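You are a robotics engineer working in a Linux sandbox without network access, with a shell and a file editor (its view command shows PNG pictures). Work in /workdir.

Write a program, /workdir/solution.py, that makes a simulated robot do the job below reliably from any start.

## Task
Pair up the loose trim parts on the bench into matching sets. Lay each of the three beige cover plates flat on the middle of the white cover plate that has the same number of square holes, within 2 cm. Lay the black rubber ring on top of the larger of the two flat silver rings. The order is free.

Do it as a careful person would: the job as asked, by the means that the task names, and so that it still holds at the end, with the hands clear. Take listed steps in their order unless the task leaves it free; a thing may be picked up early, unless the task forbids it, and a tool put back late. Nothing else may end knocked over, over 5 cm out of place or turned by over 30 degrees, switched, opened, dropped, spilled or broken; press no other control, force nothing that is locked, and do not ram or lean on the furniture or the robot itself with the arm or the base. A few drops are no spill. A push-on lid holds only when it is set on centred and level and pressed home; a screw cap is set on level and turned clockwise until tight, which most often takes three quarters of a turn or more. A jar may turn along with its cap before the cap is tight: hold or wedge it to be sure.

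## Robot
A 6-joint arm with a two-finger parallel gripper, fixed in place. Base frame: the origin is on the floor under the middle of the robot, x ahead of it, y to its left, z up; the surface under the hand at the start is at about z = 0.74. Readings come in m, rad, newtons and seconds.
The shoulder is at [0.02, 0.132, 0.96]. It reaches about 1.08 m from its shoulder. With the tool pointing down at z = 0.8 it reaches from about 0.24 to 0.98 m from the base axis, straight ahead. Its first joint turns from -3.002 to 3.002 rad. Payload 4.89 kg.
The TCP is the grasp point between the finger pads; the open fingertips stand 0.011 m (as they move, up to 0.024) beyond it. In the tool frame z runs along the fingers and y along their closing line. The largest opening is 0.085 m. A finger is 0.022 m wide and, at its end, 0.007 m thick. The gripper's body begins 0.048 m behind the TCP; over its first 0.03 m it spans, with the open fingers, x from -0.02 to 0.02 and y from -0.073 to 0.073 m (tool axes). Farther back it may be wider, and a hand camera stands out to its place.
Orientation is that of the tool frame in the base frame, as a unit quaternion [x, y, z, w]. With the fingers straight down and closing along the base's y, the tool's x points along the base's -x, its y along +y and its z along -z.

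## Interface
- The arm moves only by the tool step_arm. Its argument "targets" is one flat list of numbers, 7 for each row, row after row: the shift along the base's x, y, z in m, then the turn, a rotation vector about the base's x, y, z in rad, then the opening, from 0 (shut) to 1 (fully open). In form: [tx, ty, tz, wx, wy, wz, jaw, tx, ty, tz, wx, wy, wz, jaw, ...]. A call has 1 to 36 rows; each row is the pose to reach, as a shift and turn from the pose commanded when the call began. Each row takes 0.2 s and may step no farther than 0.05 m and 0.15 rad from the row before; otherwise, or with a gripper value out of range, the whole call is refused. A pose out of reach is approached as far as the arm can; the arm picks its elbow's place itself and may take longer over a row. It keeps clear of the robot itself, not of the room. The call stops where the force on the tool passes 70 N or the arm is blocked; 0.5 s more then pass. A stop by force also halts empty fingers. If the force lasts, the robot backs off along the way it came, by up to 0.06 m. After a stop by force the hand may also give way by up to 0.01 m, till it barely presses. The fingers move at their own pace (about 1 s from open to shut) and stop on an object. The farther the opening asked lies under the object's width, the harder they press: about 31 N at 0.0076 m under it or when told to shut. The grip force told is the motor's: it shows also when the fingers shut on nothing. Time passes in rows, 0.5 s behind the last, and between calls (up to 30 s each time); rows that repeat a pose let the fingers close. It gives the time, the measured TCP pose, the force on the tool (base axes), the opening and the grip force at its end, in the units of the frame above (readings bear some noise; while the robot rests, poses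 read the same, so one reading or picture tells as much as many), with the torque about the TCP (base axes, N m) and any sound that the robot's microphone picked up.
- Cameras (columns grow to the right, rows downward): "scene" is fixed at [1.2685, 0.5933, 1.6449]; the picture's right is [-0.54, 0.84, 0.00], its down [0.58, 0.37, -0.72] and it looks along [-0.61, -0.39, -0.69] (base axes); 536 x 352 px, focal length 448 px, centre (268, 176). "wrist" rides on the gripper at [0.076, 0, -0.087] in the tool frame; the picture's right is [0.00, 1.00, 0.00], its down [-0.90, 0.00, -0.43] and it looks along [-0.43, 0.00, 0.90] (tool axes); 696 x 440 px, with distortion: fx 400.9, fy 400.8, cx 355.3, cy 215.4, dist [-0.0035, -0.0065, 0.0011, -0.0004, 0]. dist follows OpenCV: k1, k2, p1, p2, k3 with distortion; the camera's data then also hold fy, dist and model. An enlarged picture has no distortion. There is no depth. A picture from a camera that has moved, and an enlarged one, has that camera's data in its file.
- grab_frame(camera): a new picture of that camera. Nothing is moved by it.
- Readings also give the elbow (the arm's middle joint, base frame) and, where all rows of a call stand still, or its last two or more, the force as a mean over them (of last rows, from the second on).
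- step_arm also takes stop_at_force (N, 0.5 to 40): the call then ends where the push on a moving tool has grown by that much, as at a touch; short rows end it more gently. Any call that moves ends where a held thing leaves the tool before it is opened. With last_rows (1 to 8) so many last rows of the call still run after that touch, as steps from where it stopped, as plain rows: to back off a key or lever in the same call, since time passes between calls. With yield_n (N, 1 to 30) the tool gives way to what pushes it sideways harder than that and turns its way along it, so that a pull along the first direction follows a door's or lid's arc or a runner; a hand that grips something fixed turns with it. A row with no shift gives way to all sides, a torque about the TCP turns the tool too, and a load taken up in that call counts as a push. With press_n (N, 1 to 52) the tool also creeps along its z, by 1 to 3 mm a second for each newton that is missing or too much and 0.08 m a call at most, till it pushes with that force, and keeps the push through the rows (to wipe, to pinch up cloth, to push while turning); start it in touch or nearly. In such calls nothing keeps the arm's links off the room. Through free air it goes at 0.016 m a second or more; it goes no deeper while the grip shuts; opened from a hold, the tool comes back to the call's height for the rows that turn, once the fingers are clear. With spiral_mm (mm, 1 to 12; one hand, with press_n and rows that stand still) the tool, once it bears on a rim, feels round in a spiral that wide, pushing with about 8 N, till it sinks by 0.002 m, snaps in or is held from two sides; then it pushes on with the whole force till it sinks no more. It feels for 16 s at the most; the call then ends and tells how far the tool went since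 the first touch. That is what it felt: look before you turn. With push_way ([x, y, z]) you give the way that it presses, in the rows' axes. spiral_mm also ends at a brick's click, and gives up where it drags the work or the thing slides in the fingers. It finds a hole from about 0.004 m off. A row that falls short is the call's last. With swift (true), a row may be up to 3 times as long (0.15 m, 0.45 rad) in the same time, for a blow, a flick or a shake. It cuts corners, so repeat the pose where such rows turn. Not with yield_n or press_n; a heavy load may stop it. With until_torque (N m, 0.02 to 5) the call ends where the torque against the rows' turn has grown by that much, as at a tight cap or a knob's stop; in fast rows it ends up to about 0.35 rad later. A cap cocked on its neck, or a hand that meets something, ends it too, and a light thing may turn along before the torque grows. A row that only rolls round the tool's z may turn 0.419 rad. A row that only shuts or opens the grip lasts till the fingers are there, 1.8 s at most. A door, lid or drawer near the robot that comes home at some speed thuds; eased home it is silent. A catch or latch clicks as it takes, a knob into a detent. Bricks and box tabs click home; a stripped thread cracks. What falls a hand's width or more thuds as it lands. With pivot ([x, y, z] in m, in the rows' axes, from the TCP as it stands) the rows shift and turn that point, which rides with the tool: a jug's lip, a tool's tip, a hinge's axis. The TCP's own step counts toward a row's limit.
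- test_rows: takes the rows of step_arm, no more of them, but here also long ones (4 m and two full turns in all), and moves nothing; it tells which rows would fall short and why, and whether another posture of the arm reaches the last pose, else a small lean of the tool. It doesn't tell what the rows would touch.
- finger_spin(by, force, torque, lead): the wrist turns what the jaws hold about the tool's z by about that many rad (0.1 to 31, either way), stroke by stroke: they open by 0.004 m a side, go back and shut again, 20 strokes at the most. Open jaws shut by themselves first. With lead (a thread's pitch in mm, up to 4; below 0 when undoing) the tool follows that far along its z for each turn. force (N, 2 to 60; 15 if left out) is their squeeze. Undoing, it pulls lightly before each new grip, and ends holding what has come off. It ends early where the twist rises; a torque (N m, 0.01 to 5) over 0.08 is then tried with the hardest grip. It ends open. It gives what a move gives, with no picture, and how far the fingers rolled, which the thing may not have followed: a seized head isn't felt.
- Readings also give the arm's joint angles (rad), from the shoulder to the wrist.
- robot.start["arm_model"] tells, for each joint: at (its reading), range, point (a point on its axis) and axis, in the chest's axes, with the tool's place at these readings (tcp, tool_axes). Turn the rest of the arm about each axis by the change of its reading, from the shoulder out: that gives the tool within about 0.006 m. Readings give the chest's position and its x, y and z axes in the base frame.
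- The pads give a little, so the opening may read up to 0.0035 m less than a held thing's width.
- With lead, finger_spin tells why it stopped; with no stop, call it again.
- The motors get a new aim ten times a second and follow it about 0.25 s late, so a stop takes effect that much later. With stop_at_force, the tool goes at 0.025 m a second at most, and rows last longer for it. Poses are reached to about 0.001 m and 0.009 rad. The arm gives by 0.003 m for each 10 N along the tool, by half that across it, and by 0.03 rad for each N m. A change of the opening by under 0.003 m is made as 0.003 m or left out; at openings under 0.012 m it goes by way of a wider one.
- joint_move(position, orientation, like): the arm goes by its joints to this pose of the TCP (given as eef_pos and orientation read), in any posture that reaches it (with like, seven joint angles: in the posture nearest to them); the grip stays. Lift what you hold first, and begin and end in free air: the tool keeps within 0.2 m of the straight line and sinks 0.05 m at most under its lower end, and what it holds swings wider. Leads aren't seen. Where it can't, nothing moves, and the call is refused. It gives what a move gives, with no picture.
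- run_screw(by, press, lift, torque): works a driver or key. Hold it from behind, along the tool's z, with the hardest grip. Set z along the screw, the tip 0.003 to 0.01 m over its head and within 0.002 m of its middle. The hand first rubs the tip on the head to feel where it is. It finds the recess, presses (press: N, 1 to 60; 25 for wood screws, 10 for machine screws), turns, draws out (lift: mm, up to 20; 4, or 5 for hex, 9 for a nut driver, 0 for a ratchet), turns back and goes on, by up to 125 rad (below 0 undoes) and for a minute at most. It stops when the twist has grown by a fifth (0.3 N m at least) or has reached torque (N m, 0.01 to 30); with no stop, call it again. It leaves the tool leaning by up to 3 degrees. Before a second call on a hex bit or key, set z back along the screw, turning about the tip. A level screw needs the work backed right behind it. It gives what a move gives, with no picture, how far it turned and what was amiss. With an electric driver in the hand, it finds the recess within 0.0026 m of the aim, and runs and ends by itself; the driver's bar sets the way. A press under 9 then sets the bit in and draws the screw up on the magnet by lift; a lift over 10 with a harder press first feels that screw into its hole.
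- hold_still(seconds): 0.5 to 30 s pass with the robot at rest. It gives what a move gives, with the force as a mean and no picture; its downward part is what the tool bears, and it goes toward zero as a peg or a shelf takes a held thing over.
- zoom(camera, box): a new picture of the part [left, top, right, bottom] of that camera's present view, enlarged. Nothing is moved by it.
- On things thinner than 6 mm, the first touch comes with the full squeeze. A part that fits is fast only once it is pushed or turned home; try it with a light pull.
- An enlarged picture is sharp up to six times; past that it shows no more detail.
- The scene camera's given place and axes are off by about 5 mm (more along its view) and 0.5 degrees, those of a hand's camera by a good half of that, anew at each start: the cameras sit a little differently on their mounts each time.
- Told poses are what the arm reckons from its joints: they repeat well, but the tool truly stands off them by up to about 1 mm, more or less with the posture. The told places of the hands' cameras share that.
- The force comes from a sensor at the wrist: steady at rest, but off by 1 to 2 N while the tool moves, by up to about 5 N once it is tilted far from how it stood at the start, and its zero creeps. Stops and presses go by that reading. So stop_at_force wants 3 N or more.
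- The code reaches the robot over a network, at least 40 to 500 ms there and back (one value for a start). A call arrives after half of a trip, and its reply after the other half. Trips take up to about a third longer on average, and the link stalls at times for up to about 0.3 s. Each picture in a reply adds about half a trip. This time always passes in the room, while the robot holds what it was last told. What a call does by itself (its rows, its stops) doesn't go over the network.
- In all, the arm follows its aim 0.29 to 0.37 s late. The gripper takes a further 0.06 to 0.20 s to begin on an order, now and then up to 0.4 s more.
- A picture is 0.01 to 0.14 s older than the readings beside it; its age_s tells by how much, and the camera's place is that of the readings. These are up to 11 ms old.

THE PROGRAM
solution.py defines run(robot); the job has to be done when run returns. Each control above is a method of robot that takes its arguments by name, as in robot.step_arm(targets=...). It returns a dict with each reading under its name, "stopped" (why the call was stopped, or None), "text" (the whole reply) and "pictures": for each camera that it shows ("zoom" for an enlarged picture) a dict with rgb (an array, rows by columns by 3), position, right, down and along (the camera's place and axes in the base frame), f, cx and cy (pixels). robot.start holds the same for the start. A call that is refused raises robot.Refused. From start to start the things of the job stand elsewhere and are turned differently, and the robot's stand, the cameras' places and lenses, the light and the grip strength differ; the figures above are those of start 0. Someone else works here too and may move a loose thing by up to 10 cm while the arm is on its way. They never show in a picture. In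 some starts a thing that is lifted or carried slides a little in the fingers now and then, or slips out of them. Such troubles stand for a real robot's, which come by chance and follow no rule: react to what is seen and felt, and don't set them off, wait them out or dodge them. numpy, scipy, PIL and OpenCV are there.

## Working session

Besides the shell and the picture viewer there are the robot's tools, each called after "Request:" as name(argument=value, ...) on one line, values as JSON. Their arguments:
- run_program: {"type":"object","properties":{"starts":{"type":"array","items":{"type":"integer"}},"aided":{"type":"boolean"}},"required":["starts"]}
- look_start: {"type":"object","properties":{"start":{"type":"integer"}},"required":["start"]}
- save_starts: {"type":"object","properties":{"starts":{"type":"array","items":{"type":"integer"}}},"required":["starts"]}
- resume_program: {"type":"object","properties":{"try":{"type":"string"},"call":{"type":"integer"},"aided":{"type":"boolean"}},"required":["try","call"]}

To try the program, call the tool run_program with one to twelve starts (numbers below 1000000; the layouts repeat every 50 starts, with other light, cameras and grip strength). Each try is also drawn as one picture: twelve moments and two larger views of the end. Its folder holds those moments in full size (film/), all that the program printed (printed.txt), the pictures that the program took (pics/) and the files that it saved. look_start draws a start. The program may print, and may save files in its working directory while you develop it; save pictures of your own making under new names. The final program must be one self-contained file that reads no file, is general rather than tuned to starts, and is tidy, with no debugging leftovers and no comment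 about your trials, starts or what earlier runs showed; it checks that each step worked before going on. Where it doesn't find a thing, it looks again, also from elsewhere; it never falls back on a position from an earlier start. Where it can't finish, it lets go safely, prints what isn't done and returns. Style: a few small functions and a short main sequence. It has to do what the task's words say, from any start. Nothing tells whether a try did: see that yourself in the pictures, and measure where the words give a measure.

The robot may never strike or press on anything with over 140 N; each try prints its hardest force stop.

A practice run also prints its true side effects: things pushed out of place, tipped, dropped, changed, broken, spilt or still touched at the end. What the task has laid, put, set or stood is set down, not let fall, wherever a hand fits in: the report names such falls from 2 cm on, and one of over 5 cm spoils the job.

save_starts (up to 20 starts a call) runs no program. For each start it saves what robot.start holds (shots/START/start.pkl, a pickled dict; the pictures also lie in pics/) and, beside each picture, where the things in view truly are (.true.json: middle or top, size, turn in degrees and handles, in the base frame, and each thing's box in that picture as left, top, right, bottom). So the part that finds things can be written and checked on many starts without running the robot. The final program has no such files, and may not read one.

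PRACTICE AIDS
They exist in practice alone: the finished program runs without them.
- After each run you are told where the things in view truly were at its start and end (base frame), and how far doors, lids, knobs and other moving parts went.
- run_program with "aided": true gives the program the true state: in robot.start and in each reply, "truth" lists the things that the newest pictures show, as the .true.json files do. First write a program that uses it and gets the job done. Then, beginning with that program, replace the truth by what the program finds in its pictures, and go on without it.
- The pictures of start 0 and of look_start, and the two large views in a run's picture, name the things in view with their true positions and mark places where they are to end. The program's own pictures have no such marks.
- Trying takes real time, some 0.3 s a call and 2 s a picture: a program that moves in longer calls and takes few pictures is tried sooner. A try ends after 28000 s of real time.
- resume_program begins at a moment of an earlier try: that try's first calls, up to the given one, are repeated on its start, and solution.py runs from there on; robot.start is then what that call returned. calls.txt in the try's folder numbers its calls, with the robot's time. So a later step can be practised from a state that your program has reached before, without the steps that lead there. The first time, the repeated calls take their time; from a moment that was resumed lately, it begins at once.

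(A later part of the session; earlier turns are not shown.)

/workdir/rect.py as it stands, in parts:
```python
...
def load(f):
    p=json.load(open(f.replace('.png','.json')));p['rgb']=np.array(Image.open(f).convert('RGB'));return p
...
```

```bash
cd /workdir && cat shim.py && echo ------- && cat cal.py && echo ------- && cat show.py && echo ------ && cat truth.py && echo ----- && cat ev4.py && ls runs shots | head -100
```

```text
# ---- practice logging
import pickle as _pk
_run = run
class _Spy:
    def __init__(s, robot):
        s._r, s.start, s.Refused, s.log, s.last = robot, robot.start, robot.Refused, [], {}
    def __getattr__(s, name):
        def call(**k):
            r = getattr(s._r, name)(**k)
            s.log.append((name, {a: b for a, b in k.items() if a != 'targets'}, r))
            if name == 'step_arm':
                print(f"  [{len(s.log)}] t={r['time']} {np.round(r['eef_pos'],4)} w={r['width']} g={r['grip_force']} F={r['force']} {(r['stopped'] or '')[:70]}")
            return r
        return call
_glance = glance
def glance(hand, part, partner):
    ok = _glance(hand, part, partner)
    print(f"  [{len(hand.robot.log)}] glance {part.kind}{part.holes} {ok} {np.round(part.place,4)} {np.degrees(part.turn):.1f} partner {np.round(partner.place,4)}")
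    return ok
_survey = survey
def survey(hand):
    p = _survey(hand)
    for k, v in sorted(p.items()): print('  survey', k, np.round(v.place, 3), round(np.degrees(v.turn)), round(v.score, 2), round(v.tint, 2))
    return p
_cg = choose_grip
def choose_grip(*a):
    g = _cg(*a); print(f'  grip lean {np.degrees(g.lean):.0f} ahead {g.ahead:.3f}'); return g
def run(robot):
    spy = _Spy(robot)
    try: _run(spy)
    finally: _pk.dump(spy.log, open('log.pkl', 'wb'))
-------
import pickle,sys
from main import *
np.set_printoptions(precision=2,suppress=True,linewidth=200)
def axes(p): return np.array([p['right'],p['down'],p['along']])
def re(p,e,place,z=.7445):
    A=axes(p);ray=A@(np.array([place.real,place.imag,z])-p['position'])
    o=p['position']+e[:3]@A;r=ray@(Rotation.from_rotvec(e[3:]).as_matrix()@A);q=o+r*(z-o[2])/r[2];return complex(*q[:2])
for run in sys.argv[1:]:
    L=pickle.load(open(f'runs/{run}/log.pkl','rb'));obs=[]
    for n,(name,k,r) in enumerate(L[:130]):
        if name=='grab_frame' and k['camera']=='wrist':
            p=r['pictures']['wrist'];T=[t for t in r['truth'] if t['name']=='wall plate']
            for s in see_plates(p):
                near=[t for t in T if abs(complex(*t['centre'][:2])-s.place)<.025]
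                if len(near)==1 and near[0]['centre'][2]<.745 and s.score>.6: obs.append((p,s.place,complex(*near[0]['centre'][:2])))
    f=lambda e:np.array([(lambda d:(d.real,d.imag))(re(p,e,a)-b) for p,a,b in obs]).ravel()*1000
    e=optimize.least_squares(f,np.zeros(6),x_scale=.003,loss='soft_l1').x
    print(run,len(obs),'rms before',f(e*0).std().round(2),'after',f(e).std().round(2),abs(f(e)).max().round(1),e[:3]*1000,np.degrees(e[3:]))
-------
import sys,pickle,cv2,numpy as np
from PIL import Image
from main import *
def pic(run,n,c={}):
    if run not in c: c[run]=pickle.load(open(f'runs/{run}/log.pkl','rb'))
    return list(c[run][n-1][2]['pictures'].values())[0]
if __name__=='__main__':
    ims=[]
    for a in sys.argv[1:]:
        run,ns=a.split(':')
        for n in ns.split(','):
            p=pic(run,int(n));im=cv2.resize(p['rgb'],(522,330),interpolation=cv2.INTER_AREA);cv2.putText(im,f'{run} {n}',(3,14),0,.5,(0,255,0));ims.append(im)
            print(run,n,[(s.kind,s.holes,str(np.round(s.place,4)),round(float(s.score),2),round(float(s.tint),2)) for f in(see_plates,see_rings) for s in f(p)])
    while len(ims)%3: ims.append(ims[0]*0)
    Image.fromarray(np.vstack([np.hstack(ims[i:i+3]) for i in range(0,len(ims),3)])).save('/tmp/a.png')
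------
import json,pickle,numpy as np
def truth(s):
    T={}
    for c in ('scene','wrist'):
        for t in json.load(open(f'shots/{s}/pics/000_{c}.true.json'))['things']:
            T[(t['name'],tuple(t['centre']))]=t
    return list(T.values())
def start(s): return pickle.load(open(f'shots/{s}/start.pkl','rb'))
-----
import time,sys
from truth import *
from main import *
N={'plate':'wall plate','rubber':'rubber grommet','silver':'m twelve washer'}
for s in range(12):
    t0=time.time()
    o=pickle.load(open(f'runs/004_start{s}/survey.pkl','rb'));T=truth(s)
    S=[p for v in o for f in(see_plates,see_rings) for p in f(v['pic'])]
    err=lambda p:min(abs(complex(*t['centre'][:2])-p.place) for t in T if t['name']==N[p.kind])
    P=name_parts(S)
    print(s,len(P),'maxerr %.3f'%max(map(err,P.values())),{k:sum(p.kind==k and err(p)<.02 for p in S) for k in N},[(p.kind,np.round(p.place,2),round(p.score,2)) for p in S if err(p)>.02],'%.0fs'%(time.time()-t0))
for s in range(36):
    S=list(see_plates(start(s)['pictures']['scene']));T=truth(s)
    print(s,sum(err(p)<.04 for p in S),[np.round(p.place,2) for p in S if err(p)>.04] or '',end='; ')
runs:
003_start0
004_start0
004_start1
004_start10
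004_start11
004_start2
004_start3
004_start4
004_start5
004_start6
004_start7
004_start8
004_start9
005_start0
005_start17
005_start5

shots:
0
1
10
11
12
13
14
15
16
17
18
19
2
20
21
22
23
24
25
26
27
28
29
3
30
31
32
33
34
35
4
5
6
7
8
9
```

View /workdir/start0/pics/000_scene.png

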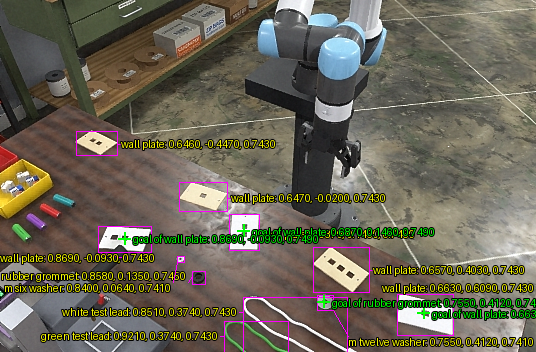

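```bash
cd /workdir && nproc && free -g && ls runs/005_start0 && cat runs/005_start0/printed.txt | grep -v "t=" | head -120
```

```text
2
               total        used        free      shared  buff/cache   available
Mem:               3           0           3           0           0           3
Swap:              0           0           0
calls.txt
film
film.png
log.pkl
pics
printed.txt
solution.py
  survey beige 1-hole plate (0.645-0.013j) 100 1.46 0.29
  survey beige 2-hole plate (0.65-0.443j) 90 0.67 0.25
  survey beige 3-hole plate (0.652+0.407j) 80 1.55 0.21
  survey large silver ring (0.747+0.418j) 0 2.57 0.0
  survey rubber ring (0.854+0.138j) 0 1.42 0.0
  survey white 1-hole plate (0.657+0.611j) 106 1.34 0.0
  survey white 2-hole plate (0.684+0.15j) 32 1.52 0.01
  survey white 3-hole plate (0.868-0.087j) 117 1.96 0.01
  grip lean 0 ahead 0.000
  [16] glance plate1 True (0.652-0.0191j) 99.8 partner (0.6568+0.6114j)
  grip lean 0 ahead 0.000
  [24] glance plate1 True (0.6536+0.6056j) 108.7 partner (0.652-0.0191j)
  [29] glance plate1 False (0.6542+0.6052j) 109.0 partner (0.6536+0.6056j)
  [31] glance plate1 True (0.6498+0.6091j) 108.8 partner (0.6536+0.6056j)
  grip lean 0 ahead 0.000
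  [34] glance plate2 False (0.6499-0.4433j) 90.0 partner (0.6843+0.1499j)
  [36] glance plate2 True (0.6467-0.4414j) 90.0 partner (0.6843+0.1499j)
  grip lean 0 ahead 0.000
The beige 2-hole plate: the part slipped out of the fingers.
  grip lean 0 ahead 0.000
  [46] glance plate2 False (0.6467-0.4414j) 90.0 partner (0.6843+0.1499j)
  [48] glance plate2 False (0.6467-0.4414j) 90.0 partner (0.6843+0.1499j)
  [50] glance plate2 False (0.6467-0.4414j) 90.0 partner (0.6843+0.1499j)
  [52] glance plate2 False (0.6467-0.4414j) 90.0 partner (0.6843+0.1499j)
  [54] glance plate2 True (0.6466-0.084j) 154.5 partner (0.6843+0.1499j)
  grip lean 0 ahead 0.000
  [56] glance plate2 True (0.6469-0.0822j) 154.0 partner (0.6843+0.1499j)
  grip lean 0 ahead 0.000
The beige 2-hole plate: the part slipped out of the fingers.
  grip lean 0 ahead 0.030
  [65] glance plate2 True (0.6456-0.0769j) 153.0 partner (0.6843+0.1499j)
  grip lean 0 ahead 0.030
The beige 2-hole plate: the part slipped out of the fingers.
  grip lean 0 ahead -0.030
  [74] glance plate2 True (0.6544-0.0773j) 155.2 partner (0.6843+0.1499j)
  grip lean 0 ahead -0.030
  [81] glance plate2 False (0.6843+0.1499j) 32.2 partner (0.6544-0.0773j)
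  [86] glance plate2 True (0.6821+0.1512j) 32.5 partner (0.6843+0.1499j)
  grip lean 0 ahead 0.000
  [88] glance plate3 True (0.6527+0.4029j) 78.9 partner (0.8683-0.0874j)
  grip lean 0 ahead 0.000
The beige 3-hole plate: the part slipped out of the fingers.
  grip lean 0 ahead 0.000
  [98] glance plate3 True (0.6821+0.3362j) 54.2 partner (0.8683-0.0874j)
  grip lean 0 ahead 0.000
  [100] glance plate3 True (0.6873+0.3399j) 52.4 partner (0.8683-0.0874j)
  grip lean 0 ahead 0.000
The beige 3-hole plate: the part slipped out of the fingers.
  grip lean 0 ahead 0.030
  [110] glance plate3 False (0.6873+0.3399j) 52.4 partner (0.8683-0.0874j)
  [112] glance plate3 True (0.7634+0.2257j) 16.8 partner (0.8683-0.0874j)
  grip lean 0 ahead 0.030
  [114] glance plate3 True (0.7685+0.2259j) 16.2 partner (0.8683-0.0874j)
  grip lean 0 ahead 0.030
  [121] glance plate3 True (0.8818-0.0892j) 117.4 partner (0.7685+0.2259j)
  [126] glance plate3 False (0.8814-0.0885j) -62.4 partner (0.8818-0.0892j)
  [128] glance plate3 False (0.8814-0.0885j) -62.4 partner (0.8818-0.0892j)
  [130] glance plate3 False (0.8814-0.0885j) -62.4 partner (0.8818-0.0892j)
  [132] glance plate3 False (0.8814-0.0885j) -62.4 partner (0.8818-0.0892j)
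  [134] glance plate3 False (0.8814-0.0885j) -62.4 partner (0.8818-0.0892j)
The beige 3-hole plate: a part is not to be seen.
  grip lean 0 ahead -0.030
  [138] glance plate3 False (0.8814-0.0885j) -62.4 partner (0.8818-0.0892j)
  [140] glance plate3 False (0.8814-0.0885j) -62.4 partner (0.8818-0.0892j)
  [142] glance plate3 False (0.8814-0.0885j) -62.4 partner (0.8818-0.0892j)
  [144] glance plate3 False (0.8814-0.0885j) -62.4 partner (0.8818-0.0892j)
  [146] glance plate3 False (0.8814-0.0885j) -62.4 partner (0.8818-0.0892j)
The beige 3-hole plate: a part is not to be seen.
  grip lean 0 ahead 0.000
  [150] glance plate3 False (0.8814-0.0885j) -62.4 partner (0.8818-0.0892j)
  [152] glance plate3 False (0.8814-0.0885j) -62.4 partner (0.8818-0.0892j)
  [154] glance plate3 False (0.8814-0.0885j) -62.4 partner (0.8818-0.0892j)
  [156] glance plate3 False (0.8814-0.0885j) -62.4 partner (0.8818-0.0892j)
  [158] glance plate3 False (0.8814-0.0885j) -62.4 partner (0.8818-0.0892j)
The beige 3-hole plate: a part is not to be seen.
  grip lean 0 ahead 0.000
  [162] glance plate3 False (0.8814-0.0885j) -62.4 partner (0.8818-0.0892j)
  [164] glance plate3 False (0.8814-0.0885j) -62.4 partner (0.8818-0.0892j)
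  [166] glance plate3 False (0.8814-0.0885j) -62.4 partner (0.8818-0.0892j)
  [168] glance plate3 False (0.8814-0.0885j) -62.4 partner (0.8818-0.0892j)
  [170] glance plate3 False (0.8814-0.0885j) -62.4 partner (0.8818-0.0892j)
The beige 3-hole plate: a part is not to be seen.
  grip lean 25 ahead -0.003
  [174] glance rubber0 True (0.8586+0.1393j) 0.0 partner (0.747+0.4175j)
  grip lean 25 ahead -0.003
  [181] glance silver0 True (0.7525+0.4162j) 0.0 partner (0.8586+0.1393j)
  [186] glance rubber0 True (0.7526+0.4213j) 0.0 partner (0.7525+0.4162j)
  grip lean 0 ahead 0.000
  [188] glance plate1 False (0.6498+0.6091j) 108.8 partner (0.6536+0.6056j)
  [190] glance plate1 True (0.6514+0.6097j) 108.4 partner (0.6536+0.6056j)
  grip lean 0 ahead 0.000
  [192] glance plate2 True (0.683+0.152j) 32.8 partner (0.6843+0.1499j)
  grip lean 0 ahead 0.000
  [194] glance plate3 False (0.8814-0.0885j) -62.4 partner (0.8818-0.0892j)
  [196] glance plate3 False (0.8814-0.0885j) -62.4 partner (0.8818-0.0892j)
  [198] glance plate3 False (0.8814-0.0885j) -62.4 partner (0.8818-0.0892j)
  [200] glance plate3 False (0.8814-0.0885j) -62.4 partner (0.8818-0.0892j)
  [202] glance plate3 False (0.8814-0.0885j) -62.4 partner (0.8818-0.0892j)
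While checking: a part is not to be seen
  grip lean 25 ahead -0.003
  [204] glance rubber0 True (0.7526+0.4214j) 0.0 partner (0.7525+0.4162j)
  grip lean 0 ahead 0.000
  [206] glance plate3 False (0.8814-0.0885j) -62.4 partner (0.8818-0.0892j)
  [208] glance plate3 False (0.8814-0.0885j) -62.4 partner (0.8818-0.0892j)
  [210] glance plate3 False (0.8814-0.0885j) -62.4 partner (0.8818-0.0892j)
  [212] glance plate3 False (0.8814-0.0885j) -62.4 partner (0.8818-0.0892j)
  [214] glance plate3 False (0.8814-0.0885j) -62.4 partner (0.8818-0.0892j)
The beige 3-hole plate: a part is not to be seen.
  grip lean 0 ahead 0.000
  [218] glance plate3 False (0.8814-0.0885j) -62.4 partner (0.8818-0.0892j)
  [220] glance plate3 False (0.8814-0.0885j) -62.4 partner (0.8818-0.0892j)
  [222] glance plate3 False (0.8814-0.0885j) -62.4 partner (0.8818-0.0892j)
  [224] glance plate3 False (0.8814-0.0885j) -62.4 partner (0.8818-0.0892j)
  [226] glance plate3 False (0.8814-0.0885j) -62.4 partner (0.8818-0.0892j)
The beige 3-hole plate: a part is not to be seen.
  grip lean 0 ahead 0.030
  [230] glance plate3 False (0.8814-0.0885j) -62.4 partner (0.8818-0.0892j)
  [232] glance plate3 False (0.8814-0.0885j) -62.4 partner (0.8818-0.0892j)
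  [234] glance plate3 False (0.8814-0.0885j) -62.4 partner (0.8818-0.0892j)
  [236] glance plate3 False (0.8814-0.0885j) -62.4 partner (0.8818-0.0892j)
```

```bash
cd /workdir && python show.py 005_start0:29,34,81,86,110,121,126,128,130,188,194,196
```

```text
005_start0 29 []
005_start0 34 []
005_start0 81 []
005_start0 86 [('plate', 2, '(0.6821+0.1512j)', 0.79, 0.23)]
005_start0 110 [('silver', 0, '(0.7485+0.4107j)', 0.75, 0.0)]
005_start0 121 [('plate', 3, '(0.8818-0.0892j)', 0.65, 0.06)]
005_start0 126 []
005_start0 128 [('plate', 2, '(0.6908+0.1519j)', 0.55, 0.27), ('rubber', 0, '(0.8585+0.1377j)', 0.72, 0.0), ('rubber', 0, '(1.073+0.0349j)', 0.57, 0.0), ('rubber', 0, '(1.0735-0.5836j)', 0.52, 0.0)]
005_start0 130 [('rubber', 0, '(0.8588+0.1394j)', 0.74, 0.0), ('rubber', 0, '(1.0654+0.0218j)', 0.62, 0.0), ('rubber', 0, '(1.1182-0.3541j)', 0.77, 0.0), ('silver', 0, '(0.7578+0.4137j)', 0.97, 0.0), ('silver', 0, '(1.2727+0.2779j)', 0.78, 0.0)]
005_start0 188 []
005_start0 194 []
005_start0 196 [('plate', 2, '(0.691+0.1523j)', 0.56, 0.26), ('rubber', 0, '(1.0731-0.52j)', 0.48, 0.0)]
```

View /tmp/a.png

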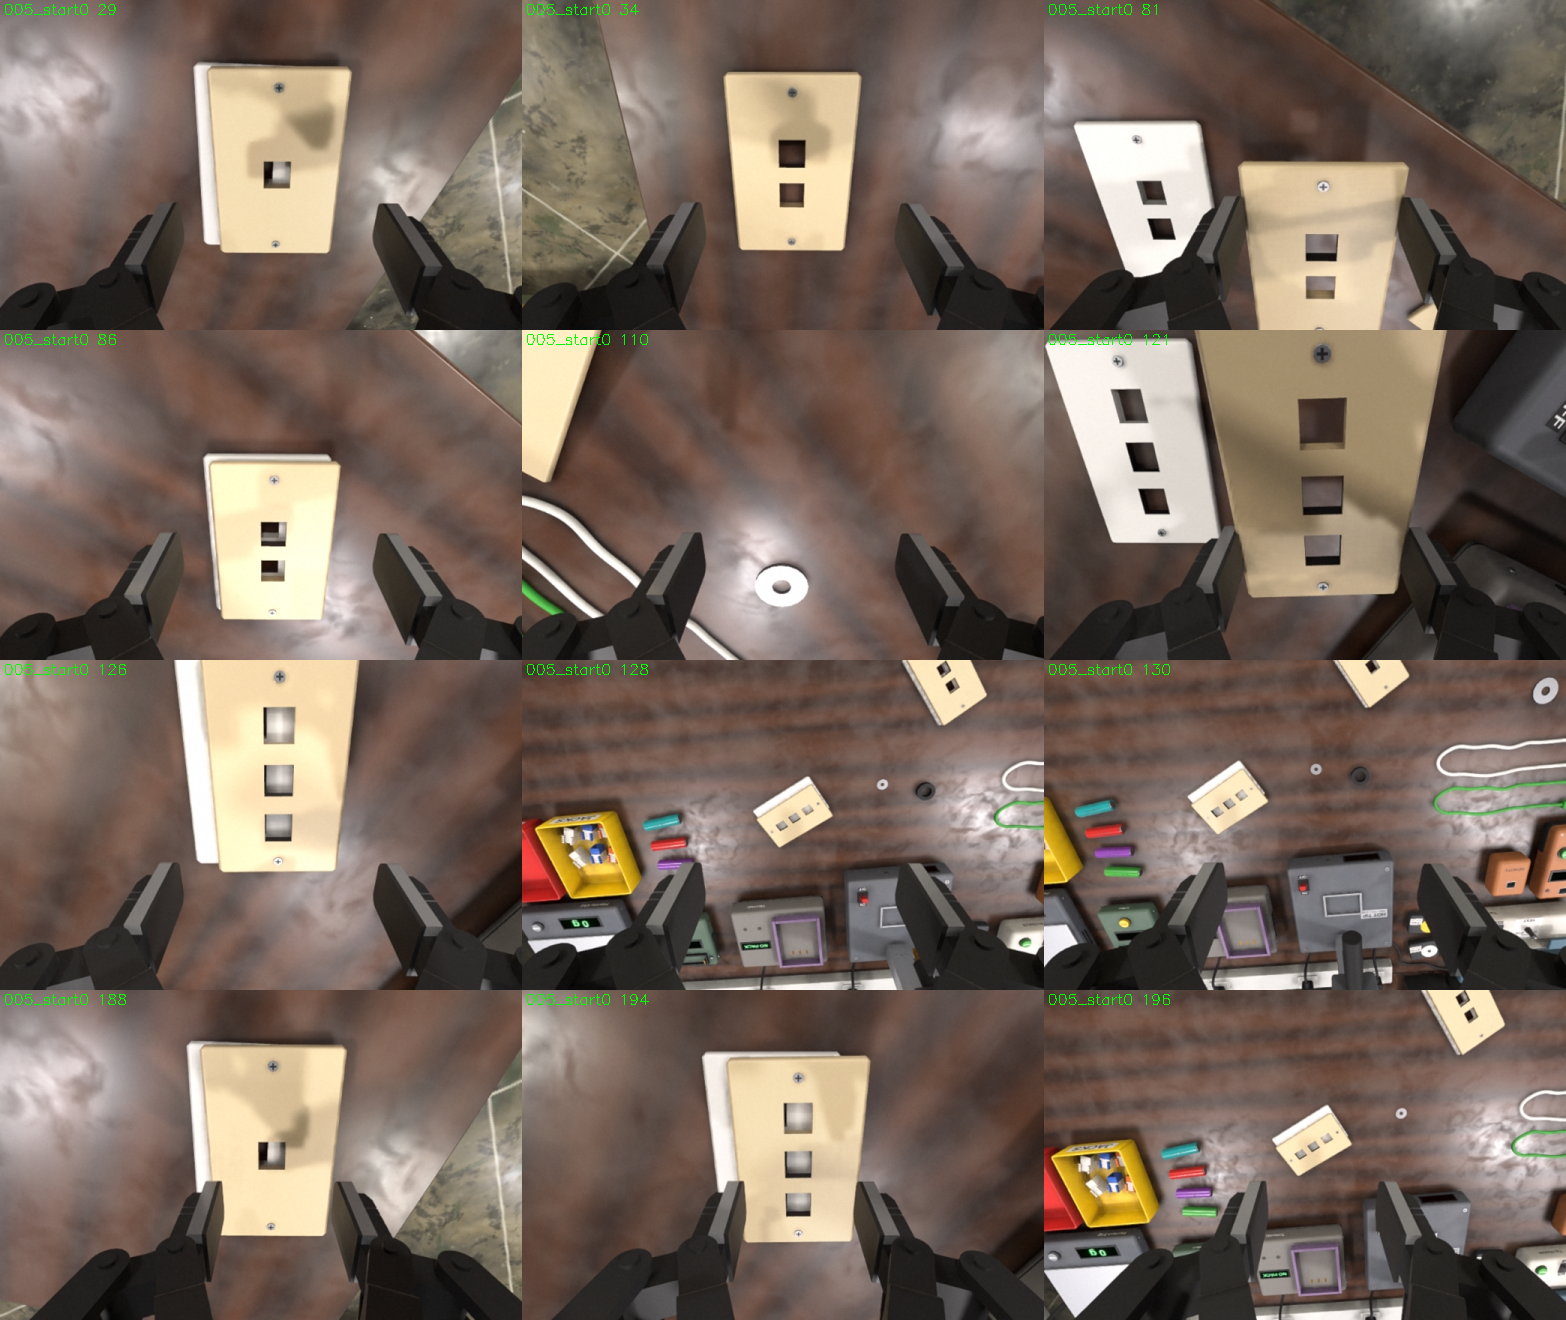

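```bash
cd /workdir && grep -n -B5 "slipped" runs/005_start0/printed.txt | cut -c1-170 | head -60; echo; grep -c "" runs/003_start0/printed.txt; cat runs/003_start0/printed.txt | cut -c1-170 | head -70
```

```text
43-  [38] t=83.3 [ 0.6464 -0.4419  0.7517] w=0.0828 g=0.1 F=[0.2, 0.9, 1.3] stopped in row 16: the force on the tool changed by as much as was ask
44-  [39] t=84.3 [ 0.6464 -0.442   0.7572] w=0.0828 g=0.1 F=[-0.1, 0.1, -0.4] 
45-  [40] t=85.6 [ 0.6464 -0.4419  0.7573] w=0.0699 g=24.8 F=[-0.3, -0.4, 0.0] 
46-  [41] t=86.9 [ 0.6464 -0.4418  0.8056] w=0.0699 g=25.1 F=[-0.3, -0.2, -0.6] 
47-  [42] t=90.4 [ 0.6379 -0.0052  0.8052] w=0.0608 g=0.1 F=[0.2, -0.4, 0.3] stopped in row 14: the held thing left the tool; the commanded pose is
48:The beige 2-hole plate: the part slipped out of the fingers.
--
66-  [57] t=116.3 [ 0.6465 -0.082   0.8048] w=0.0809 g=0.0 F=[0.1, -0.3, 0.2] 
67-  [58] t=119.9 [ 0.647  -0.0821  0.7525] w=0.0809 g=0.1 F=[-0.7, -0.7, 1.1] stopped in row 15: the force on the tool changed by as much as was ask
68-  [59] t=121.0 [ 0.6468 -0.0821  0.7578] w=0.0809 g=0.0 F=[-0.4, 0.0, -0.2] 
69-  [60] t=122.2 [ 0.647  -0.0822  0.7586] w=0.0699 g=25.0 F=[-0.3, -0.1, 1.1] 
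70-  [61] t=123.7 [ 0.6466 -0.0819  0.8046] w=0.0608 g=0.1 F=[-0.2, -0.4, -0.8] stopped in row 3: the held thing left the tool; the commanded pose is 
71:The beige 2-hole plate: the part slipped out of the fingers.
--
78-  [66] t=128.4 [ 0.6716 -0.091   0.8056] w=0.0809 g=0.0 F=[0.1, -0.2, -0.1] 
79-  [67] t=132.3 [ 0.6716 -0.0908  0.7525] w=0.0813 g=0.2 F=[-0.6, 0.5, 1.3] stopped in row 16: the force on the tool changed by as much as was ask
80-  [68] t=133.3 [ 0.6712 -0.0906  0.7578] w=0.0809 g=0.1 F=[0.2, 0.2, -0.6] 
81-  [69] t=134.6 [ 0.6713 -0.0905  0.7581] w=0.0703 g=25.9 F=[0.1, -0.3, 0.4] 
82-  [70] t=136.0 [ 0.6716 -0.091   0.8051] w=0.0608 g=0.0 F=[-0.3, -0.3, -0.7] stopped in row 3: the held thing left the tool; the commanded pose is 
83:The beige 2-hole plate: the part slipped out of the fingers.
--
107-  [90] t=166.0 [0.6529 0.4026 0.7513] w=0.0832 g=0.5 F=[0.1, -0.3, 1.4] stopped in row 16: the force on the tool changed by as much as was ask
108-  [91] t=167.0 [0.6532 0.4027 0.7571] w=0.0832 g=0.1 F=[-0.3, 0.2, -0.2] 
109-  [92] t=168.9 [0.6532 0.4027 0.7575] w=0.0703 g=24.3 F=[-0.1, 0.1, 0.6] 
110-  [93] t=170.1 [0.6523 0.4025 0.8045] w=0.0703 g=24.9 F=[0.2, 0.1, -1.0] 
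111-  [94] t=171.7 [0.7212 0.3012 0.8043] w=0.0612 g=0.0 F=[-0.6, 0.3, 0.0] stopped in row 6: the held thing left the tool; the commanded pose is 
112:The beige 3-hole plate: the part slipped out of the fingers.
--
123-  [102] t=182.8 [0.6871 0.3403 0.7526] w=0.0813 g=1.1 F=[-0.1, -0.8, 1.2] stopped in row 15: the force on the tool changed by as much as was ask
124-  [103] t=183.8 [0.6872 0.3405 0.7579] w=0.0813 g=0.1 F=[-0.2, -0.3, -0.7] 
125-  [104] t=185.7 [0.6873 0.3403 0.7594] w=0.0699 g=30.9 F=[-0.7, -0.2, 1.5] 
126-  [105] t=186.9 [0.6866 0.3402 0.8036] w=0.0699 g=30.4 F=[-0.3, -0.1, -1.1] 
127-  [106] t=189.1 [0.79   0.1909 0.8043] w=0.0593 g=0.1 F=[-0.7, 0.8, -0.3] stopped in row 8: the held thing left the tool; the commanded pose is 
128:The beige 3-hole plate: the part slipped out of the fingers.

36
dict_keys(['stopped', 'text', '2.93 times; it has an f, cx and cy of its own', 'truth', 'pictures']) 2.93 times; it has an f, cx and cy of its own {'position': array([1.2
{'position': array([1.2685, 0.5933, 1.6449]), 'right': array([-0.5397,  0.8419,  0.    ]), 'down': array([ 0.5829,  0.3737, -0.7215]), 'along': array([-0.6074, -0.3894, -
-> [0.72 0.27 0.94] [] "time: 1.9\neef_pos: [0.7195, 0.2699, 0.9402]\norientation: [0.0, 1.0, 0.0, -0.001]\nforce: [-0.1, -0.1, 0.3]\nwrist_torque: [0.03, -0.03, -0.01]\n
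-> [0.72 0.27 0.79] [] "time: 3.4\neef_pos: [0.7206, 0.2699, 0.7898]\norientation: [0.0, 1.0, 0.0, 0.0]\nforce: [-0.3, -0.5, 0.1]\nwrist_torque: [0.08, -0.04, 0.0]\nwidth
-> [0.72  0.27  0.775] [] "time: 4.2\neef_pos: [0.7203, 0.2701, 0.7747]\norientation: [0.0, 1.0, 0.0, 0.0]\nforce: [-0.1, -0.7, 0.4]\nwrist_torque: [0.1, 0.0, 0.01]\nwidt
0.0851
-> [0.72  0.27  0.745] [] "time: 9.4\neef_pos: [0.7203, 0.2699, 0.7506]\norientation: [0.0, 1.0, 0.0, 0.0]\nforce: [0.1, 0.2, 0.9]\nwrist_torque: [0.0, 0.0, 0.0]\nwidth: 
-> [0.72  0.27  0.775] [] "time: 10.3\neef_pos: [0.7193, 0.27, 0.7748]\norientation: [0.0, 1.0, 0.0, 0.0]\nforce: [-0.6, 0.0, -0.7]\nwrist_torque: [0.02, -0.09, -0.02]\nw
0.0764
-> [0.72  0.27  0.745] [] "time: 15.1\neef_pos: [0.7192, 0.27, 0.7542]\norientation: [0.0, 1.0, 0.0, 0.0]\nforce: [-0.2, -0.4, 0.8]\nwrist_torque: [0.06, -0.02, 0.0]\nwid
-> [0.72  0.27  0.775] [] "time: 16.5\neef_pos: [0.7201, 0.2704, 0.7746]\norientation: [0.0, 1.0, 0.0, 0.0]\nforce: [-0.1, 0.2, -0.6]\nwrist_torque: [-0.01, 0.0, -0.02]\n
0.0703
-> [0.72  0.27  0.745] [] "time: 21.1\neef_pos: [0.7202, 0.2702, 0.7561]\norientation: [0.0, 1.0, 0.0, 0.0]\nforce: [0.0, 0.2, 0.8]\nwrist_torque: [-0.02, 0.01, -0.01]\nw
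-> [0.72  0.27  0.775] [] "time: 22.6\neef_pos: [0.7203, 0.2704, 0.7744]\norientation: [0.0, 1.0, 0.0, 0.0]\nforce: [0.1, -0.4, -0.5]\nwrist_torque: [0.06, 0.0, -0.02]\nw
0.0426
-> [0.72  0.27  0.745] [] "time: 26.6\neef_pos: [0.7207, 0.2699, 0.7621]\norientation: [0.0, 1.0, 0.0, 0.0]\nforce: [0.2, -0.2, 0.2]\nwrist_torque: [0.04, 0.02, -0.01]\nw
-> [0.72  0.27  0.775] [] "time: 28.0\neef_pos: [0.7194, 0.2694, 0.775]\norientation: [0.0, 1.0, 0.0, 0.0]\nforce: [-0.4, -0.3, -0.1]\nwrist_torque: [0.06, -0.06, -0.02]\
0.0293
-> [0.72  0.27  0.745] [] "time: 31.9\neef_pos: [0.72, 0.27, 0.7634]\norientation: [0.0, 1.0, 0.0, 0.0]\nforce: [0.1, -0.3, 0.6]\nwrist_torque: [0.05, 0.02, 0.0]\nwidth: 
-> [0.72  0.27  0.775] [] "time: 33.3\neef_pos: [0.72, 0.2699, 0.7749]\norientation: [0.0, 1.0, 0.0, -0.001]\nforce: [-0.5, -0.6, -0.3]\nwrist_torque: [0.11, -0.07, -0.01
0.0
-> [0.72  0.27  0.745] [] "time: 37.1\neef_pos: [0.7198, 0.27, 0.7637]\norientation: [0.0, 1.0, 0.0, -0.001]\nforce: [0.0, 0.0, 0.5]\nwrist_torque: [0.01, 0.01, 0.0]\nwid
-> [0.72 0.27 0.85] [] "time: 38.4\neef_pos: [0.7195, 0.2698, 0.8496]\norientation: [0.0, 1.0, -0.002, -0.001]\nforce: [-0.4, 0.2, -0.6]\nwrist_torque: [-0.02, -0.04, -0.
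-> [0.657 0.403 0.85 ] [] "time: 41.6\neef_pos: [0.6569, 0.4029, 0.85]\norientation: [0.767, 0.642, 0.0, -0.001]\nforce: [0.1, -0.7, 0.2]\nwrist_torque: [0.1, 0.02, -0.02
{'stopped': None, 'text': 'would fall short: row 1 (row 1: joint 3 at its end (1 is at the shoulder); short by 0.273 m and 0.0 rad; no clear posture reaches the last pose
-> [0.657 0.403 0.78 ] [] "time: 42.8\neef_pos: [0.6567, 0.4028, 0.7798]\norientation: [0.767, 0.642, -0.001, -0.002]\nforce: [0.0, -0.2, 0.5]\nwrist_torque: [0.05, 0.01,
-> [0.657  0.403  0.7575] [] "time: 44.7\neef_pos: [0.6566, 0.4028, 0.7573]\norientation: [0.767, 0.642, 0.0, -0.001]\nforce: [0.0, 0.3, 0.0]\nwrist_torque: [-0.04, 0.01,
-> [0.657  0.403  0.7575] [] "time: 45.9\neef_pos: [0.6566, 0.4028, 0.7576]\norientation: [0.767, 0.642, 0.0, -0.001]\nforce: [0.1, -0.1, 0.6]\nmean force: [-0.27, 0.07, 
-> [0.657 0.403 0.8  ] [] "time: 47.0\neef_pos: [0.6562, 0.403, 0.7999]\norientation: [0.767, 0.642, 0.0, -0.001]\nforce: [0.1, 0.0, -0.5]\nwrist_torque: [0.02, -0.01, -0
-> [0.663 0.609 0.85 ] [] "time: 48.9\neef_pos: [0.6619, 0.6089, 0.8501]\norientation: [0.595, 0.803, -0.002, 0.002]\nforce: [-0.5, -0.4, -0.2]\nwrist_torque: [0.07, -0.0
-> [0.663 0.609 0.78 ] [] "time: 50.0\neef_pos: [0.663, 0.6094, 0.7804]\norientation: [0.596, 0.803, -0.001, 0.001]\nforce: [0.0, -0.3, -0.1]\nwrist_torque: [0.05, 0.0, -
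-> [0.663 0.609 0.755] [] "time: 52.8\neef_pos: [0.663, 0.6094, 0.7639]\norientation: [0.596, 0.803, 0.0, -0.001]\nforce: [-0.6, -0.1, 0.5]\nwrist_torque: [0.04, -0.07, 0
-> [0.663  0.6094 0.7639] [] "time: 53.9\neef_pos: [0.663, 0.6095, 0.7639]\norientation: [0.596, 0.803, 0.0, -0.001]\nforce: [-0.4, -0.4, 0.7]\nmean force: [-0.52, -0.02,
-> [0.663 0.609 0.85 ] [] "time: 55.1\neef_pos: [0.6629, 0.6087, 0.8499]\norientation: [0.596, 0.803, 0.0, -0.001]\nforce: [-0.2, -0.2, -0.5]\nwrist_torque: [0.04, -0.01,
-> [0.858 0.135 1.   ] [] "time: 58.6\neef_pos: [0.857, 0.1338, 1.0001]\norientation: [0.0, 1.0, 0.002, 0.0]\nforce: [-0.1, 0.6, 0.3]\nwrist_torque: [-0.06, -0.01, -0.02]
-> [0.858 0.135 0.86 ] [] "time: 60.1\neef_pos: [0.8577, 0.134, 0.8602]\norientation: [0.001, 1.0, 0.001, 0.0]\nforce: [0.0, 0.0, 0.8]\nwrist_torque: [0.01, 0.0, -0.01]\n
```

```bash
cd /workdir && cat > /tmp/sl.py <<'E'
import pickle,numpy as np,sys
for run in sys.argv[1:]:
    L=pickle.load(open(f'runs/{run}/log.pkl','rb'))
    print(run)
    prev=False
    for n,(name,k,r) in enumerate(L,1):
        if name!='step_arm': continue
        held=r['grip_force']>2
        if held or prev:
            p=np.array(r['eef_pos']);T=[t for t in r.get('truth',[]) if t['name'] in('wall plate','rubber grommet')]
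            T.sort(key=lambda t:np.linalg.norm(np.array(t['centre'])-p))
            print(n,r['time'],p,r['width'],r['grip_force'],(np.round((np.array(T[0]['centre'])-p)*1000,1),T[0].get('size'),T[0].get('turn',T[0].get('turn_deg'))) if T else None,(r['stopped'] or '')[:40])
        prev=held
E
python /tmp/sl.py 005_start0 005_start17| head -90; python -c "
import pickle
L=pickle.load(open('/workdir/runs/005_start0/log.pkl','rb'));print(L[40][2]['truth'][:2]);print(L[41][2]['text'][:900])"
```

```text
005_start0
20 42.6 [ 0.6523 -0.0192  0.7564] 0.0699 30.6 (array([ -0.3,   0.2, -13.4]), [0.07, 0.114, 0.007], None) 
21 43.9 [ 0.6526 -0.0189  0.805 ] 0.0699 30.8 (array([  0.4,  -0.1, -13. ]), [0.07, 0.114, 0.007], None) 
22 49.3 [0.5805 0.481  0.8047] 0.0699 30.1 (array([ -0.5,   0. , -12.7]), [0.07, 0.114, 0.007], None) 
23 51.0 [0.5654 0.5842 0.8056] 0.0699 30.6 (array([ -0.4,  -0.2, -12.6]), [0.07, 0.114, 0.007], None) 
25 52.7 [0.6542 0.6052 0.805 ] 0.0699 30.3 (array([ -0.2,  -0.2, -13. ]), [0.07, 0.114, 0.007], None) 
26 56.1 [0.6545 0.6058 0.763 ] 0.0699 30.4 (array([ -0.5,   0.2, -13. ]), [0.07, 0.114, 0.007], None) stopped in row 14: the force on the tool
27 57.8 [0.6537 0.6051 0.7628] 0.0828 0.1 (array([  0.3,  -0.1, -12.8]), [0.07, 0.114, 0.007], None) 
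40 85.6 [ 0.6464 -0.4419  0.7573] 0.0699 24.8 (array([ -0.4,  -5.1, -14.3]), [0.07, 0.114, 0.007], None) 
41 86.9 [ 0.6464 -0.4418  0.8056] 0.0699 25.1 (array([  0.6,  -5.2, -13.6]), [0.07, 0.114, 0.007], None) 
42 90.4 [ 0.6379 -0.0052  0.8052] 0.0608 0.1 (array([  7.1, -79.8, -62.2]), [0.07, 0.114, 0.007], None) stopped in row 14: the held thing left t
60 122.2 [ 0.647  -0.0822  0.7586] 0.0699 25.0 (array([  0. ,   0.2, -14.6]), [0.07, 0.114, 0.007], None) 
61 123.7 [ 0.6466 -0.0819  0.8046] 0.0608 0.1 (array([ -0.6,  -0.1, -61.6]), [0.07, 0.114, 0.007], None) stopped in row 3: the held thing left th
69 134.6 [ 0.6713 -0.0905  0.7581] 0.0703 25.9 (array([-23.3,  11.5, -15.1]), [0.07, 0.114, 0.007], None) 
70 136.0 [ 0.6716 -0.091   0.8051] 0.0608 0.0 (array([-16.6,  10. , -62.1]), [0.07, 0.114, 0.007], None) stopped in row 3: the held thing left th
78 146.8 [ 0.6277 -0.0649  0.7596] 0.0699 24.6 (array([ 29.3, -13.1, -16.6]), [0.07, 0.114, 0.007], None) 
79 148.1 [ 0.6271 -0.0643  0.8038] 0.0699 24.5 (array([ 28.9, -12.7, -16.8]), [0.07, 0.114, 0.007], None) 
80 150.7 [0.6082 0.2149 0.8051] 0.0699 25.2 (array([ 26.8,  17.1, -18.1]), [0.07, 0.114, 0.007], None) 
82 152.4 [0.6585 0.1326 0.8051] 0.0699 24.9 (array([ 27.5,  17.4, -18.1]), [0.07, 0.114, 0.007], None) 
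83 155.3 [0.66   0.133  0.7675] 0.0699 24.6 (array([ 27. ,  18. , -16.5]), [0.07, 0.114, 0.007], None) stopped in row 12: the force on the tool
84 157.0 [0.6593 0.1325 0.7677] 0.0832 0.1 (array([ 26.7,  17.5, -17.7]), [0.07, 0.114, 0.007], None) 
92 168.9 [0.6532 0.4027 0.7575] 0.0703 24.3 (array([ -0.2,   1.3, -14.5]), [0.07, 0.114, 0.007], None) 
93 170.1 [0.6523 0.4025 0.8045] 0.0703 24.9 (array([ -0.3,   1.5, -14.5]), [0.07, 0.114, 0.007], None) 
94 171.7 [0.7212 0.3012 0.8043] 0.0612 0.0 (array([-30.2,  37.8, -61.3]), [0.07, 0.114, 0.007], None) stopped in row 6: the held thing left th
104 185.7 [0.6873 0.3403 0.7594] 0.0699 30.9 (array([  0.7,   1.7, -16.4]), [0.07, 0.114, 0.007], None) 
105 186.9 [0.6866 0.3402 0.8036] 0.0699 30.4 (array([  0.4,   0.8, -15.6]), [0.07, 0.114, 0.007], None) 
106 189.1 [0.79   0.1909 0.8043] 0.0593 0.1 (array([-20. ,  31.1, -54.3]), [0.07, 0.114, 0.007], None) stopped in row 8: the held thing left th
118 208.4 [0.7966 0.2346 0.7573] 0.0703 25.2 (array([-28.6,  -8.6,  -7.3]), [0.07, 0.114, 0.007], None) 
119 209.6 [0.7969 0.2347 0.805 ] 0.0703 24.8 (array([-28.9,  -8.7,  -7. ]), [0.07, 0.114, 0.007], None) 
120 212.9 [ 0.9659 -0.072   0.8053] 0.0703 24.4 (array([-13.9,  27. ,  -6.3]), [0.07, 0.114, 0.007], None) 
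122 214.8 [ 0.8953 -0.1151  0.8049] 0.0703 24.7 (array([-14.3,  26.1,  -6.9]), [0.07, 0.114, 0.007], None) 
123 218.3 [ 0.8968 -0.1155  0.7632] 0.0703 25.4 (array([-14.8,  26.5,  -7.2]), [0.07, 0.114, 0.007], None) stopped in row 15: the force on the tool
124 219.6 [ 0.8958 -0.1146  0.7627] 0.0832 0.0 (array([-13.8,  26.6, -12.7]), [0.07, 0.114, 0.007], None) 
178 306.4 [0.8562 0.1387 0.7672] 0.0274 10.9 (array([  1.8,   0.3, -22.2]), [0.03, 0.03, 0.009], None) 
179 307.6 [0.8558 0.1387 0.8145] 0.0274 10.9 (array([  2.2,   0.3, -22.5]), [0.03, 0.03, 0.009], None) 
180 310.3 [0.7441 0.4162 0.815 ] 0.0274 10.8 (array([  1.9,   0.8, -22. ]), [0.03, 0.03, 0.009], None) 
182 311.5 [0.7495 0.4152 0.8147] 0.0274 11.0 (array([  1.5,   1.8, -22.7]), [0.03, 0.03, 0.009], None) 
183 315.1 [0.7495 0.4149 0.77  ] 0.0274 10.8 (array([  1.5,   1.1, -23. ]), [0.03, 0.03, 0.009], None) stopped in row 15: the force on the tool
184 316.3 [0.7495 0.4149 0.77  ] 0.0502 0.0 (array([  1.5,   1.1, -22. ]), [0.03, 0.03, 0.009], None) 
005_start17
20 39.8 [ 0.9761 -0.0944  0.7606] 0.0703 36.6 (array([ -0.1,   1.4, -17.6]), [0.07, 0.114, 0.007], None) 
21 41.0 [ 0.976  -0.0942  0.8069] 0.0703 36.6 (array([  0. ,   1.2, -17.9]), [0.07, 0.114, 0.007], None) 
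22 45.9 [0.8435 0.5544 0.8068] 0.0703 36.3 (array([ -1.5,  -0.4, -17.8]), [0.07, 0.114, 0.007], None) 
24 50.8 [ 0.976  -0.0942  0.8062] 0.0699 36.2 (array([  0. ,   1.2, -17.2]), [0.07, 0.114, 0.007], None) 
25 54.0 [ 0.9759 -0.0941  0.7607] 0.0699 36.5 (array([  0.1,   2.1, -17.7]), [0.07, 0.114, 0.007], None) stopped in row 13: the force on the tool
26 55.3 [ 0.976  -0.094   0.7607] 0.0827 0.0 (array([  0. ,   2. , -17.7]), [0.07, 0.114, 0.007], None) 
37 78.7 [ 0.9786 -0.0932  0.7609] 0.0699 29.3 (array([ -0.6,   1.2, -17.9]), [0.07, 0.114, 0.007], None) 
38 79.9 [ 0.9786 -0.0927  0.8071] 0.0699 29.7 (array([ -0.6,   0.7, -17.1]), [0.07, 0.114, 0.007], None) 
39 84.6 [0.8429 0.5538 0.8076] 0.0699 29.4 (array([ -0.9,   0.2, -17.6]), [0.07, 0.114, 0.007], None) 
41 89.5 [ 0.9783 -0.0928  0.8077] 0.0699 29.1 (array([ -0.3,   0.8, -17.7]), [0.07, 0.114, 0.007], None) 
42 92.9 [ 0.979  -0.0928  0.7608] 0.0699 29.4 (array([  0. ,   0.8, -17.8]), [0.07, 0.114, 0.007], None) stopped in row 14: the force on the tool
43 94.6 [ 0.979  -0.0928  0.7608] 0.0827 0.1 (array([  0. ,   0.8, -17.8]), [0.07, 0.114, 0.007], None) 
54 117.5 [ 0.9832 -0.104   0.7614] 0.0699 29.8 (array([ -2.2,  12. , -18.4]), [0.07, 0.114, 0.007], None) 
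55 118.8 [ 0.9831 -0.1042  0.8072] 0.0699 29.3 (array([ -2.1,  12.2, -18.2]), [0.07, 0.114, 0.007], None) 
56 124.0 [0.8543 0.5614 0.8077] 0.0699 29.5 (array([-10.3,  -5.4, -17.7]), [0.07, 0.114, 0.007], None) 
58 125.7 [0.8048 0.6417 0.8087] 0.0699 29.7 (array([-10.8,  -5.7, -18.7]), [0.07, 0.114, 0.007], None) 
59 129.1 [0.8054 0.6419 0.768 ] 0.0699 29.3 (array([-11.4,  -5.9, -18. ]), [0.07, 0.114, 0.007], None) stopped in row 14: the force on the tool
60 130.3 [0.8056 0.6418 0.768 ] 0.0827 0.0 (array([-11.6,  -5.8, -18. ]), [0.07, 0.114, 0.007], None) 
68 141.0 [0.7754 0.6245 0.7657] 0.0699 29.1 (array([ 18.6,  12.5, -15.7]), [0.07, 0.114, 0.007], None) 
69 142.9 [0.7761 0.6253 0.8061] 0.0699 36.8 (array([ 18.9,  12.7, -16.1]), [0.07, 0.114, 0.007], None) 
70 144.5 [0.816  0.5378 0.8069] 0.0699 36.4 (array([ 19. ,  12.2, -15.9]), [0.07, 0.114, 0.007], None) 
72 146.2 [0.7723 0.6168 0.8068] 0.0699 36.5 (array([ 18.7,  13.2, -15.8]), [0.07, 0.114, 0.007], None) 
73 149.6 [0.772  0.617  0.7658] 0.0699 36.5 (array([ 19. ,  13. , -15.8]), [0.07, 0.114, 0.007], None) stopped in row 14: the force on the tool
74 150.9 [0.7718 0.6171 0.7658] 0.0827 0.1 (array([ 19.2,  12.9, -15.8]), [0.07, 0.114, 0.007], None) 
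85 173.7 [ 0.8525 -0.4314  0.7587] 0.0699 30.2 (array([ -0.5,   1.4, -15.7]), [0.07, 0.114, 0.007], None) 
86 174.9 [ 0.8524 -0.4315  0.8045] 0.0699 30.0 (array([ -0.4,   1.5, -15.5]), [0.07, 0.114, 0.007], None) 
87 179.4 [0.8137 0.1777 0.8051] 0.0699 30.0 (array([ -0.7,   0.3, -15.1]), [0.07, 0.114, 0.007], None) 
89 181.1 [0.8051 0.0853 0.8058] 0.0699 29.6 (array([ -0.1,   0.7, -14.8]), [0.07, 0.114, 0.007], None) 
90 184.3 [0.8051 0.0859 0.765 ] 0.0699 29.7 (array([ -0.1,   1.1, -15. ]), [0.07, 0.114, 0.007], None) stopped in row 14: the force on the tool
91 186.0 [0.8051 0.0859 0.765 ] 0.0827 0.0 (array([ -0.1,   1.1, -15. ]), [0.07, 0.114, 0.007], None) 
99 199.0 [0.9944 0.159  0.7619] 0.0699 36.3 (array([  2.6,  19. , -18.9]), [0.07, 0.114, 0.007], None) 
100 200.3 [0.9944 0.1592 0.8078] 0.0699 36.3 (array([  2.6,  18.8, -18.8]), [0.07, 0.114, 0.007], None) 
101 204.6 [ 0.9006 -0.1831  0.8089] 0.0699 36.0 (array([ 15.4,  -7.9, -18.9]), [0.07, 0.114, 0.007], None) 
103 206.3 [ 0.8551 -0.2634  0.8087] 0.0699 36.5 (array([ 15.9,  -7.6, -19.7]), [0.07, 0.114, 0.007], None) 
104 209.4 [ 0.8557 -0.2633  0.7689] 0.0699 35.8 (array([ 16.3,  -7.7, -18.9]), [0.07, 0.114, 0.007], None) stopped in row 13: the force on the tool
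105 210.7 [ 0.8559 -0.2632  0.769 ] 0.0827 0.0 (array([ 16.1,  -7.8, -19. ]), [0.07, 0.114, 0.007], None) 
113 221.5 [ 0.9278 -0.1851  0.7681] 0.0273 15.9 (array([  2.2,   0.1, -23.1]), [0.03, 0.03, 0.009], None) 
114 222.8 [ 0.9276 -0.1854  0.8151] 0.0273 16.0 (array([  2.4,   0.4, -24.1]), [0.03, 0.03, 0.009], None) 
115 225.5 [0.9171 0.1134 0.8148] 0.0273 16.4 (array([  1.9,   0.6, -23.8]), [0.03, 0.03, 0.009], None) 
117 226.7 [0.9171 0.113  0.815 ] 0.0273 15.8 (array([  1.9,   1. , -24. ]), [0.03, 0.03, 0.009], None) 
118 230.2 [0.9175 0.1134 0.771 ] 0.0273 16.1 (array([  2.5,   0.6, -24. ]), [0.03, 0.03, 0.009], None) stopped in row 15: the force on the tool
119 231.5 [0.9175 0.1134 0.771 ] 0.0496 0.0 (array([  2.5,   0.6, -23. ]), [0.03, 0.03, 0.009], None) 
[{'name': 'wall plate', 'centre': [0.647, -0.447, 0.792], 'size': [0.07, 0.114, 0.007], 'yaw': 0.0, 'tilt': 1, 'foot_top_z': [0.788, 0.795]}, {'name': 'wall plate', 'centre': [0.687, 0.146, 0.743], 'size': [0.07, 0.114, 0.007], 'yaw': -58.0, 'tilt': 0, 'foot_top_z': [0.74, 0.746]}]
time: 90.4
eef_pos: [0.6379, -0.0052, 0.8052]
orientation: [0.093, 0.996, 0.001, 0.002]
force: [0.2, -0.4, 0.3]
wrist_torque: [0.08, 0.04, -0.01]
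width: 0.0608
grip_force: 0.1
joint angles: [-0.243, 0.482, 0.0, 1.92, 2.405, 1.569, -0.059]
elbow: [0.253, -0.041, 1.337]
joints allow a turn about the tool's z of: [2.967, -2.967]
chest position: [0.0002, 0.0001, 0.96]
chest axes: [[1.0, 0.0001, 0.0], [-0.0001, 1.0, 0.0], [0.0, 0.0, 1.0]]
stopped in row 14: the held thing left the tool; the commanded pose is now the measured one
```

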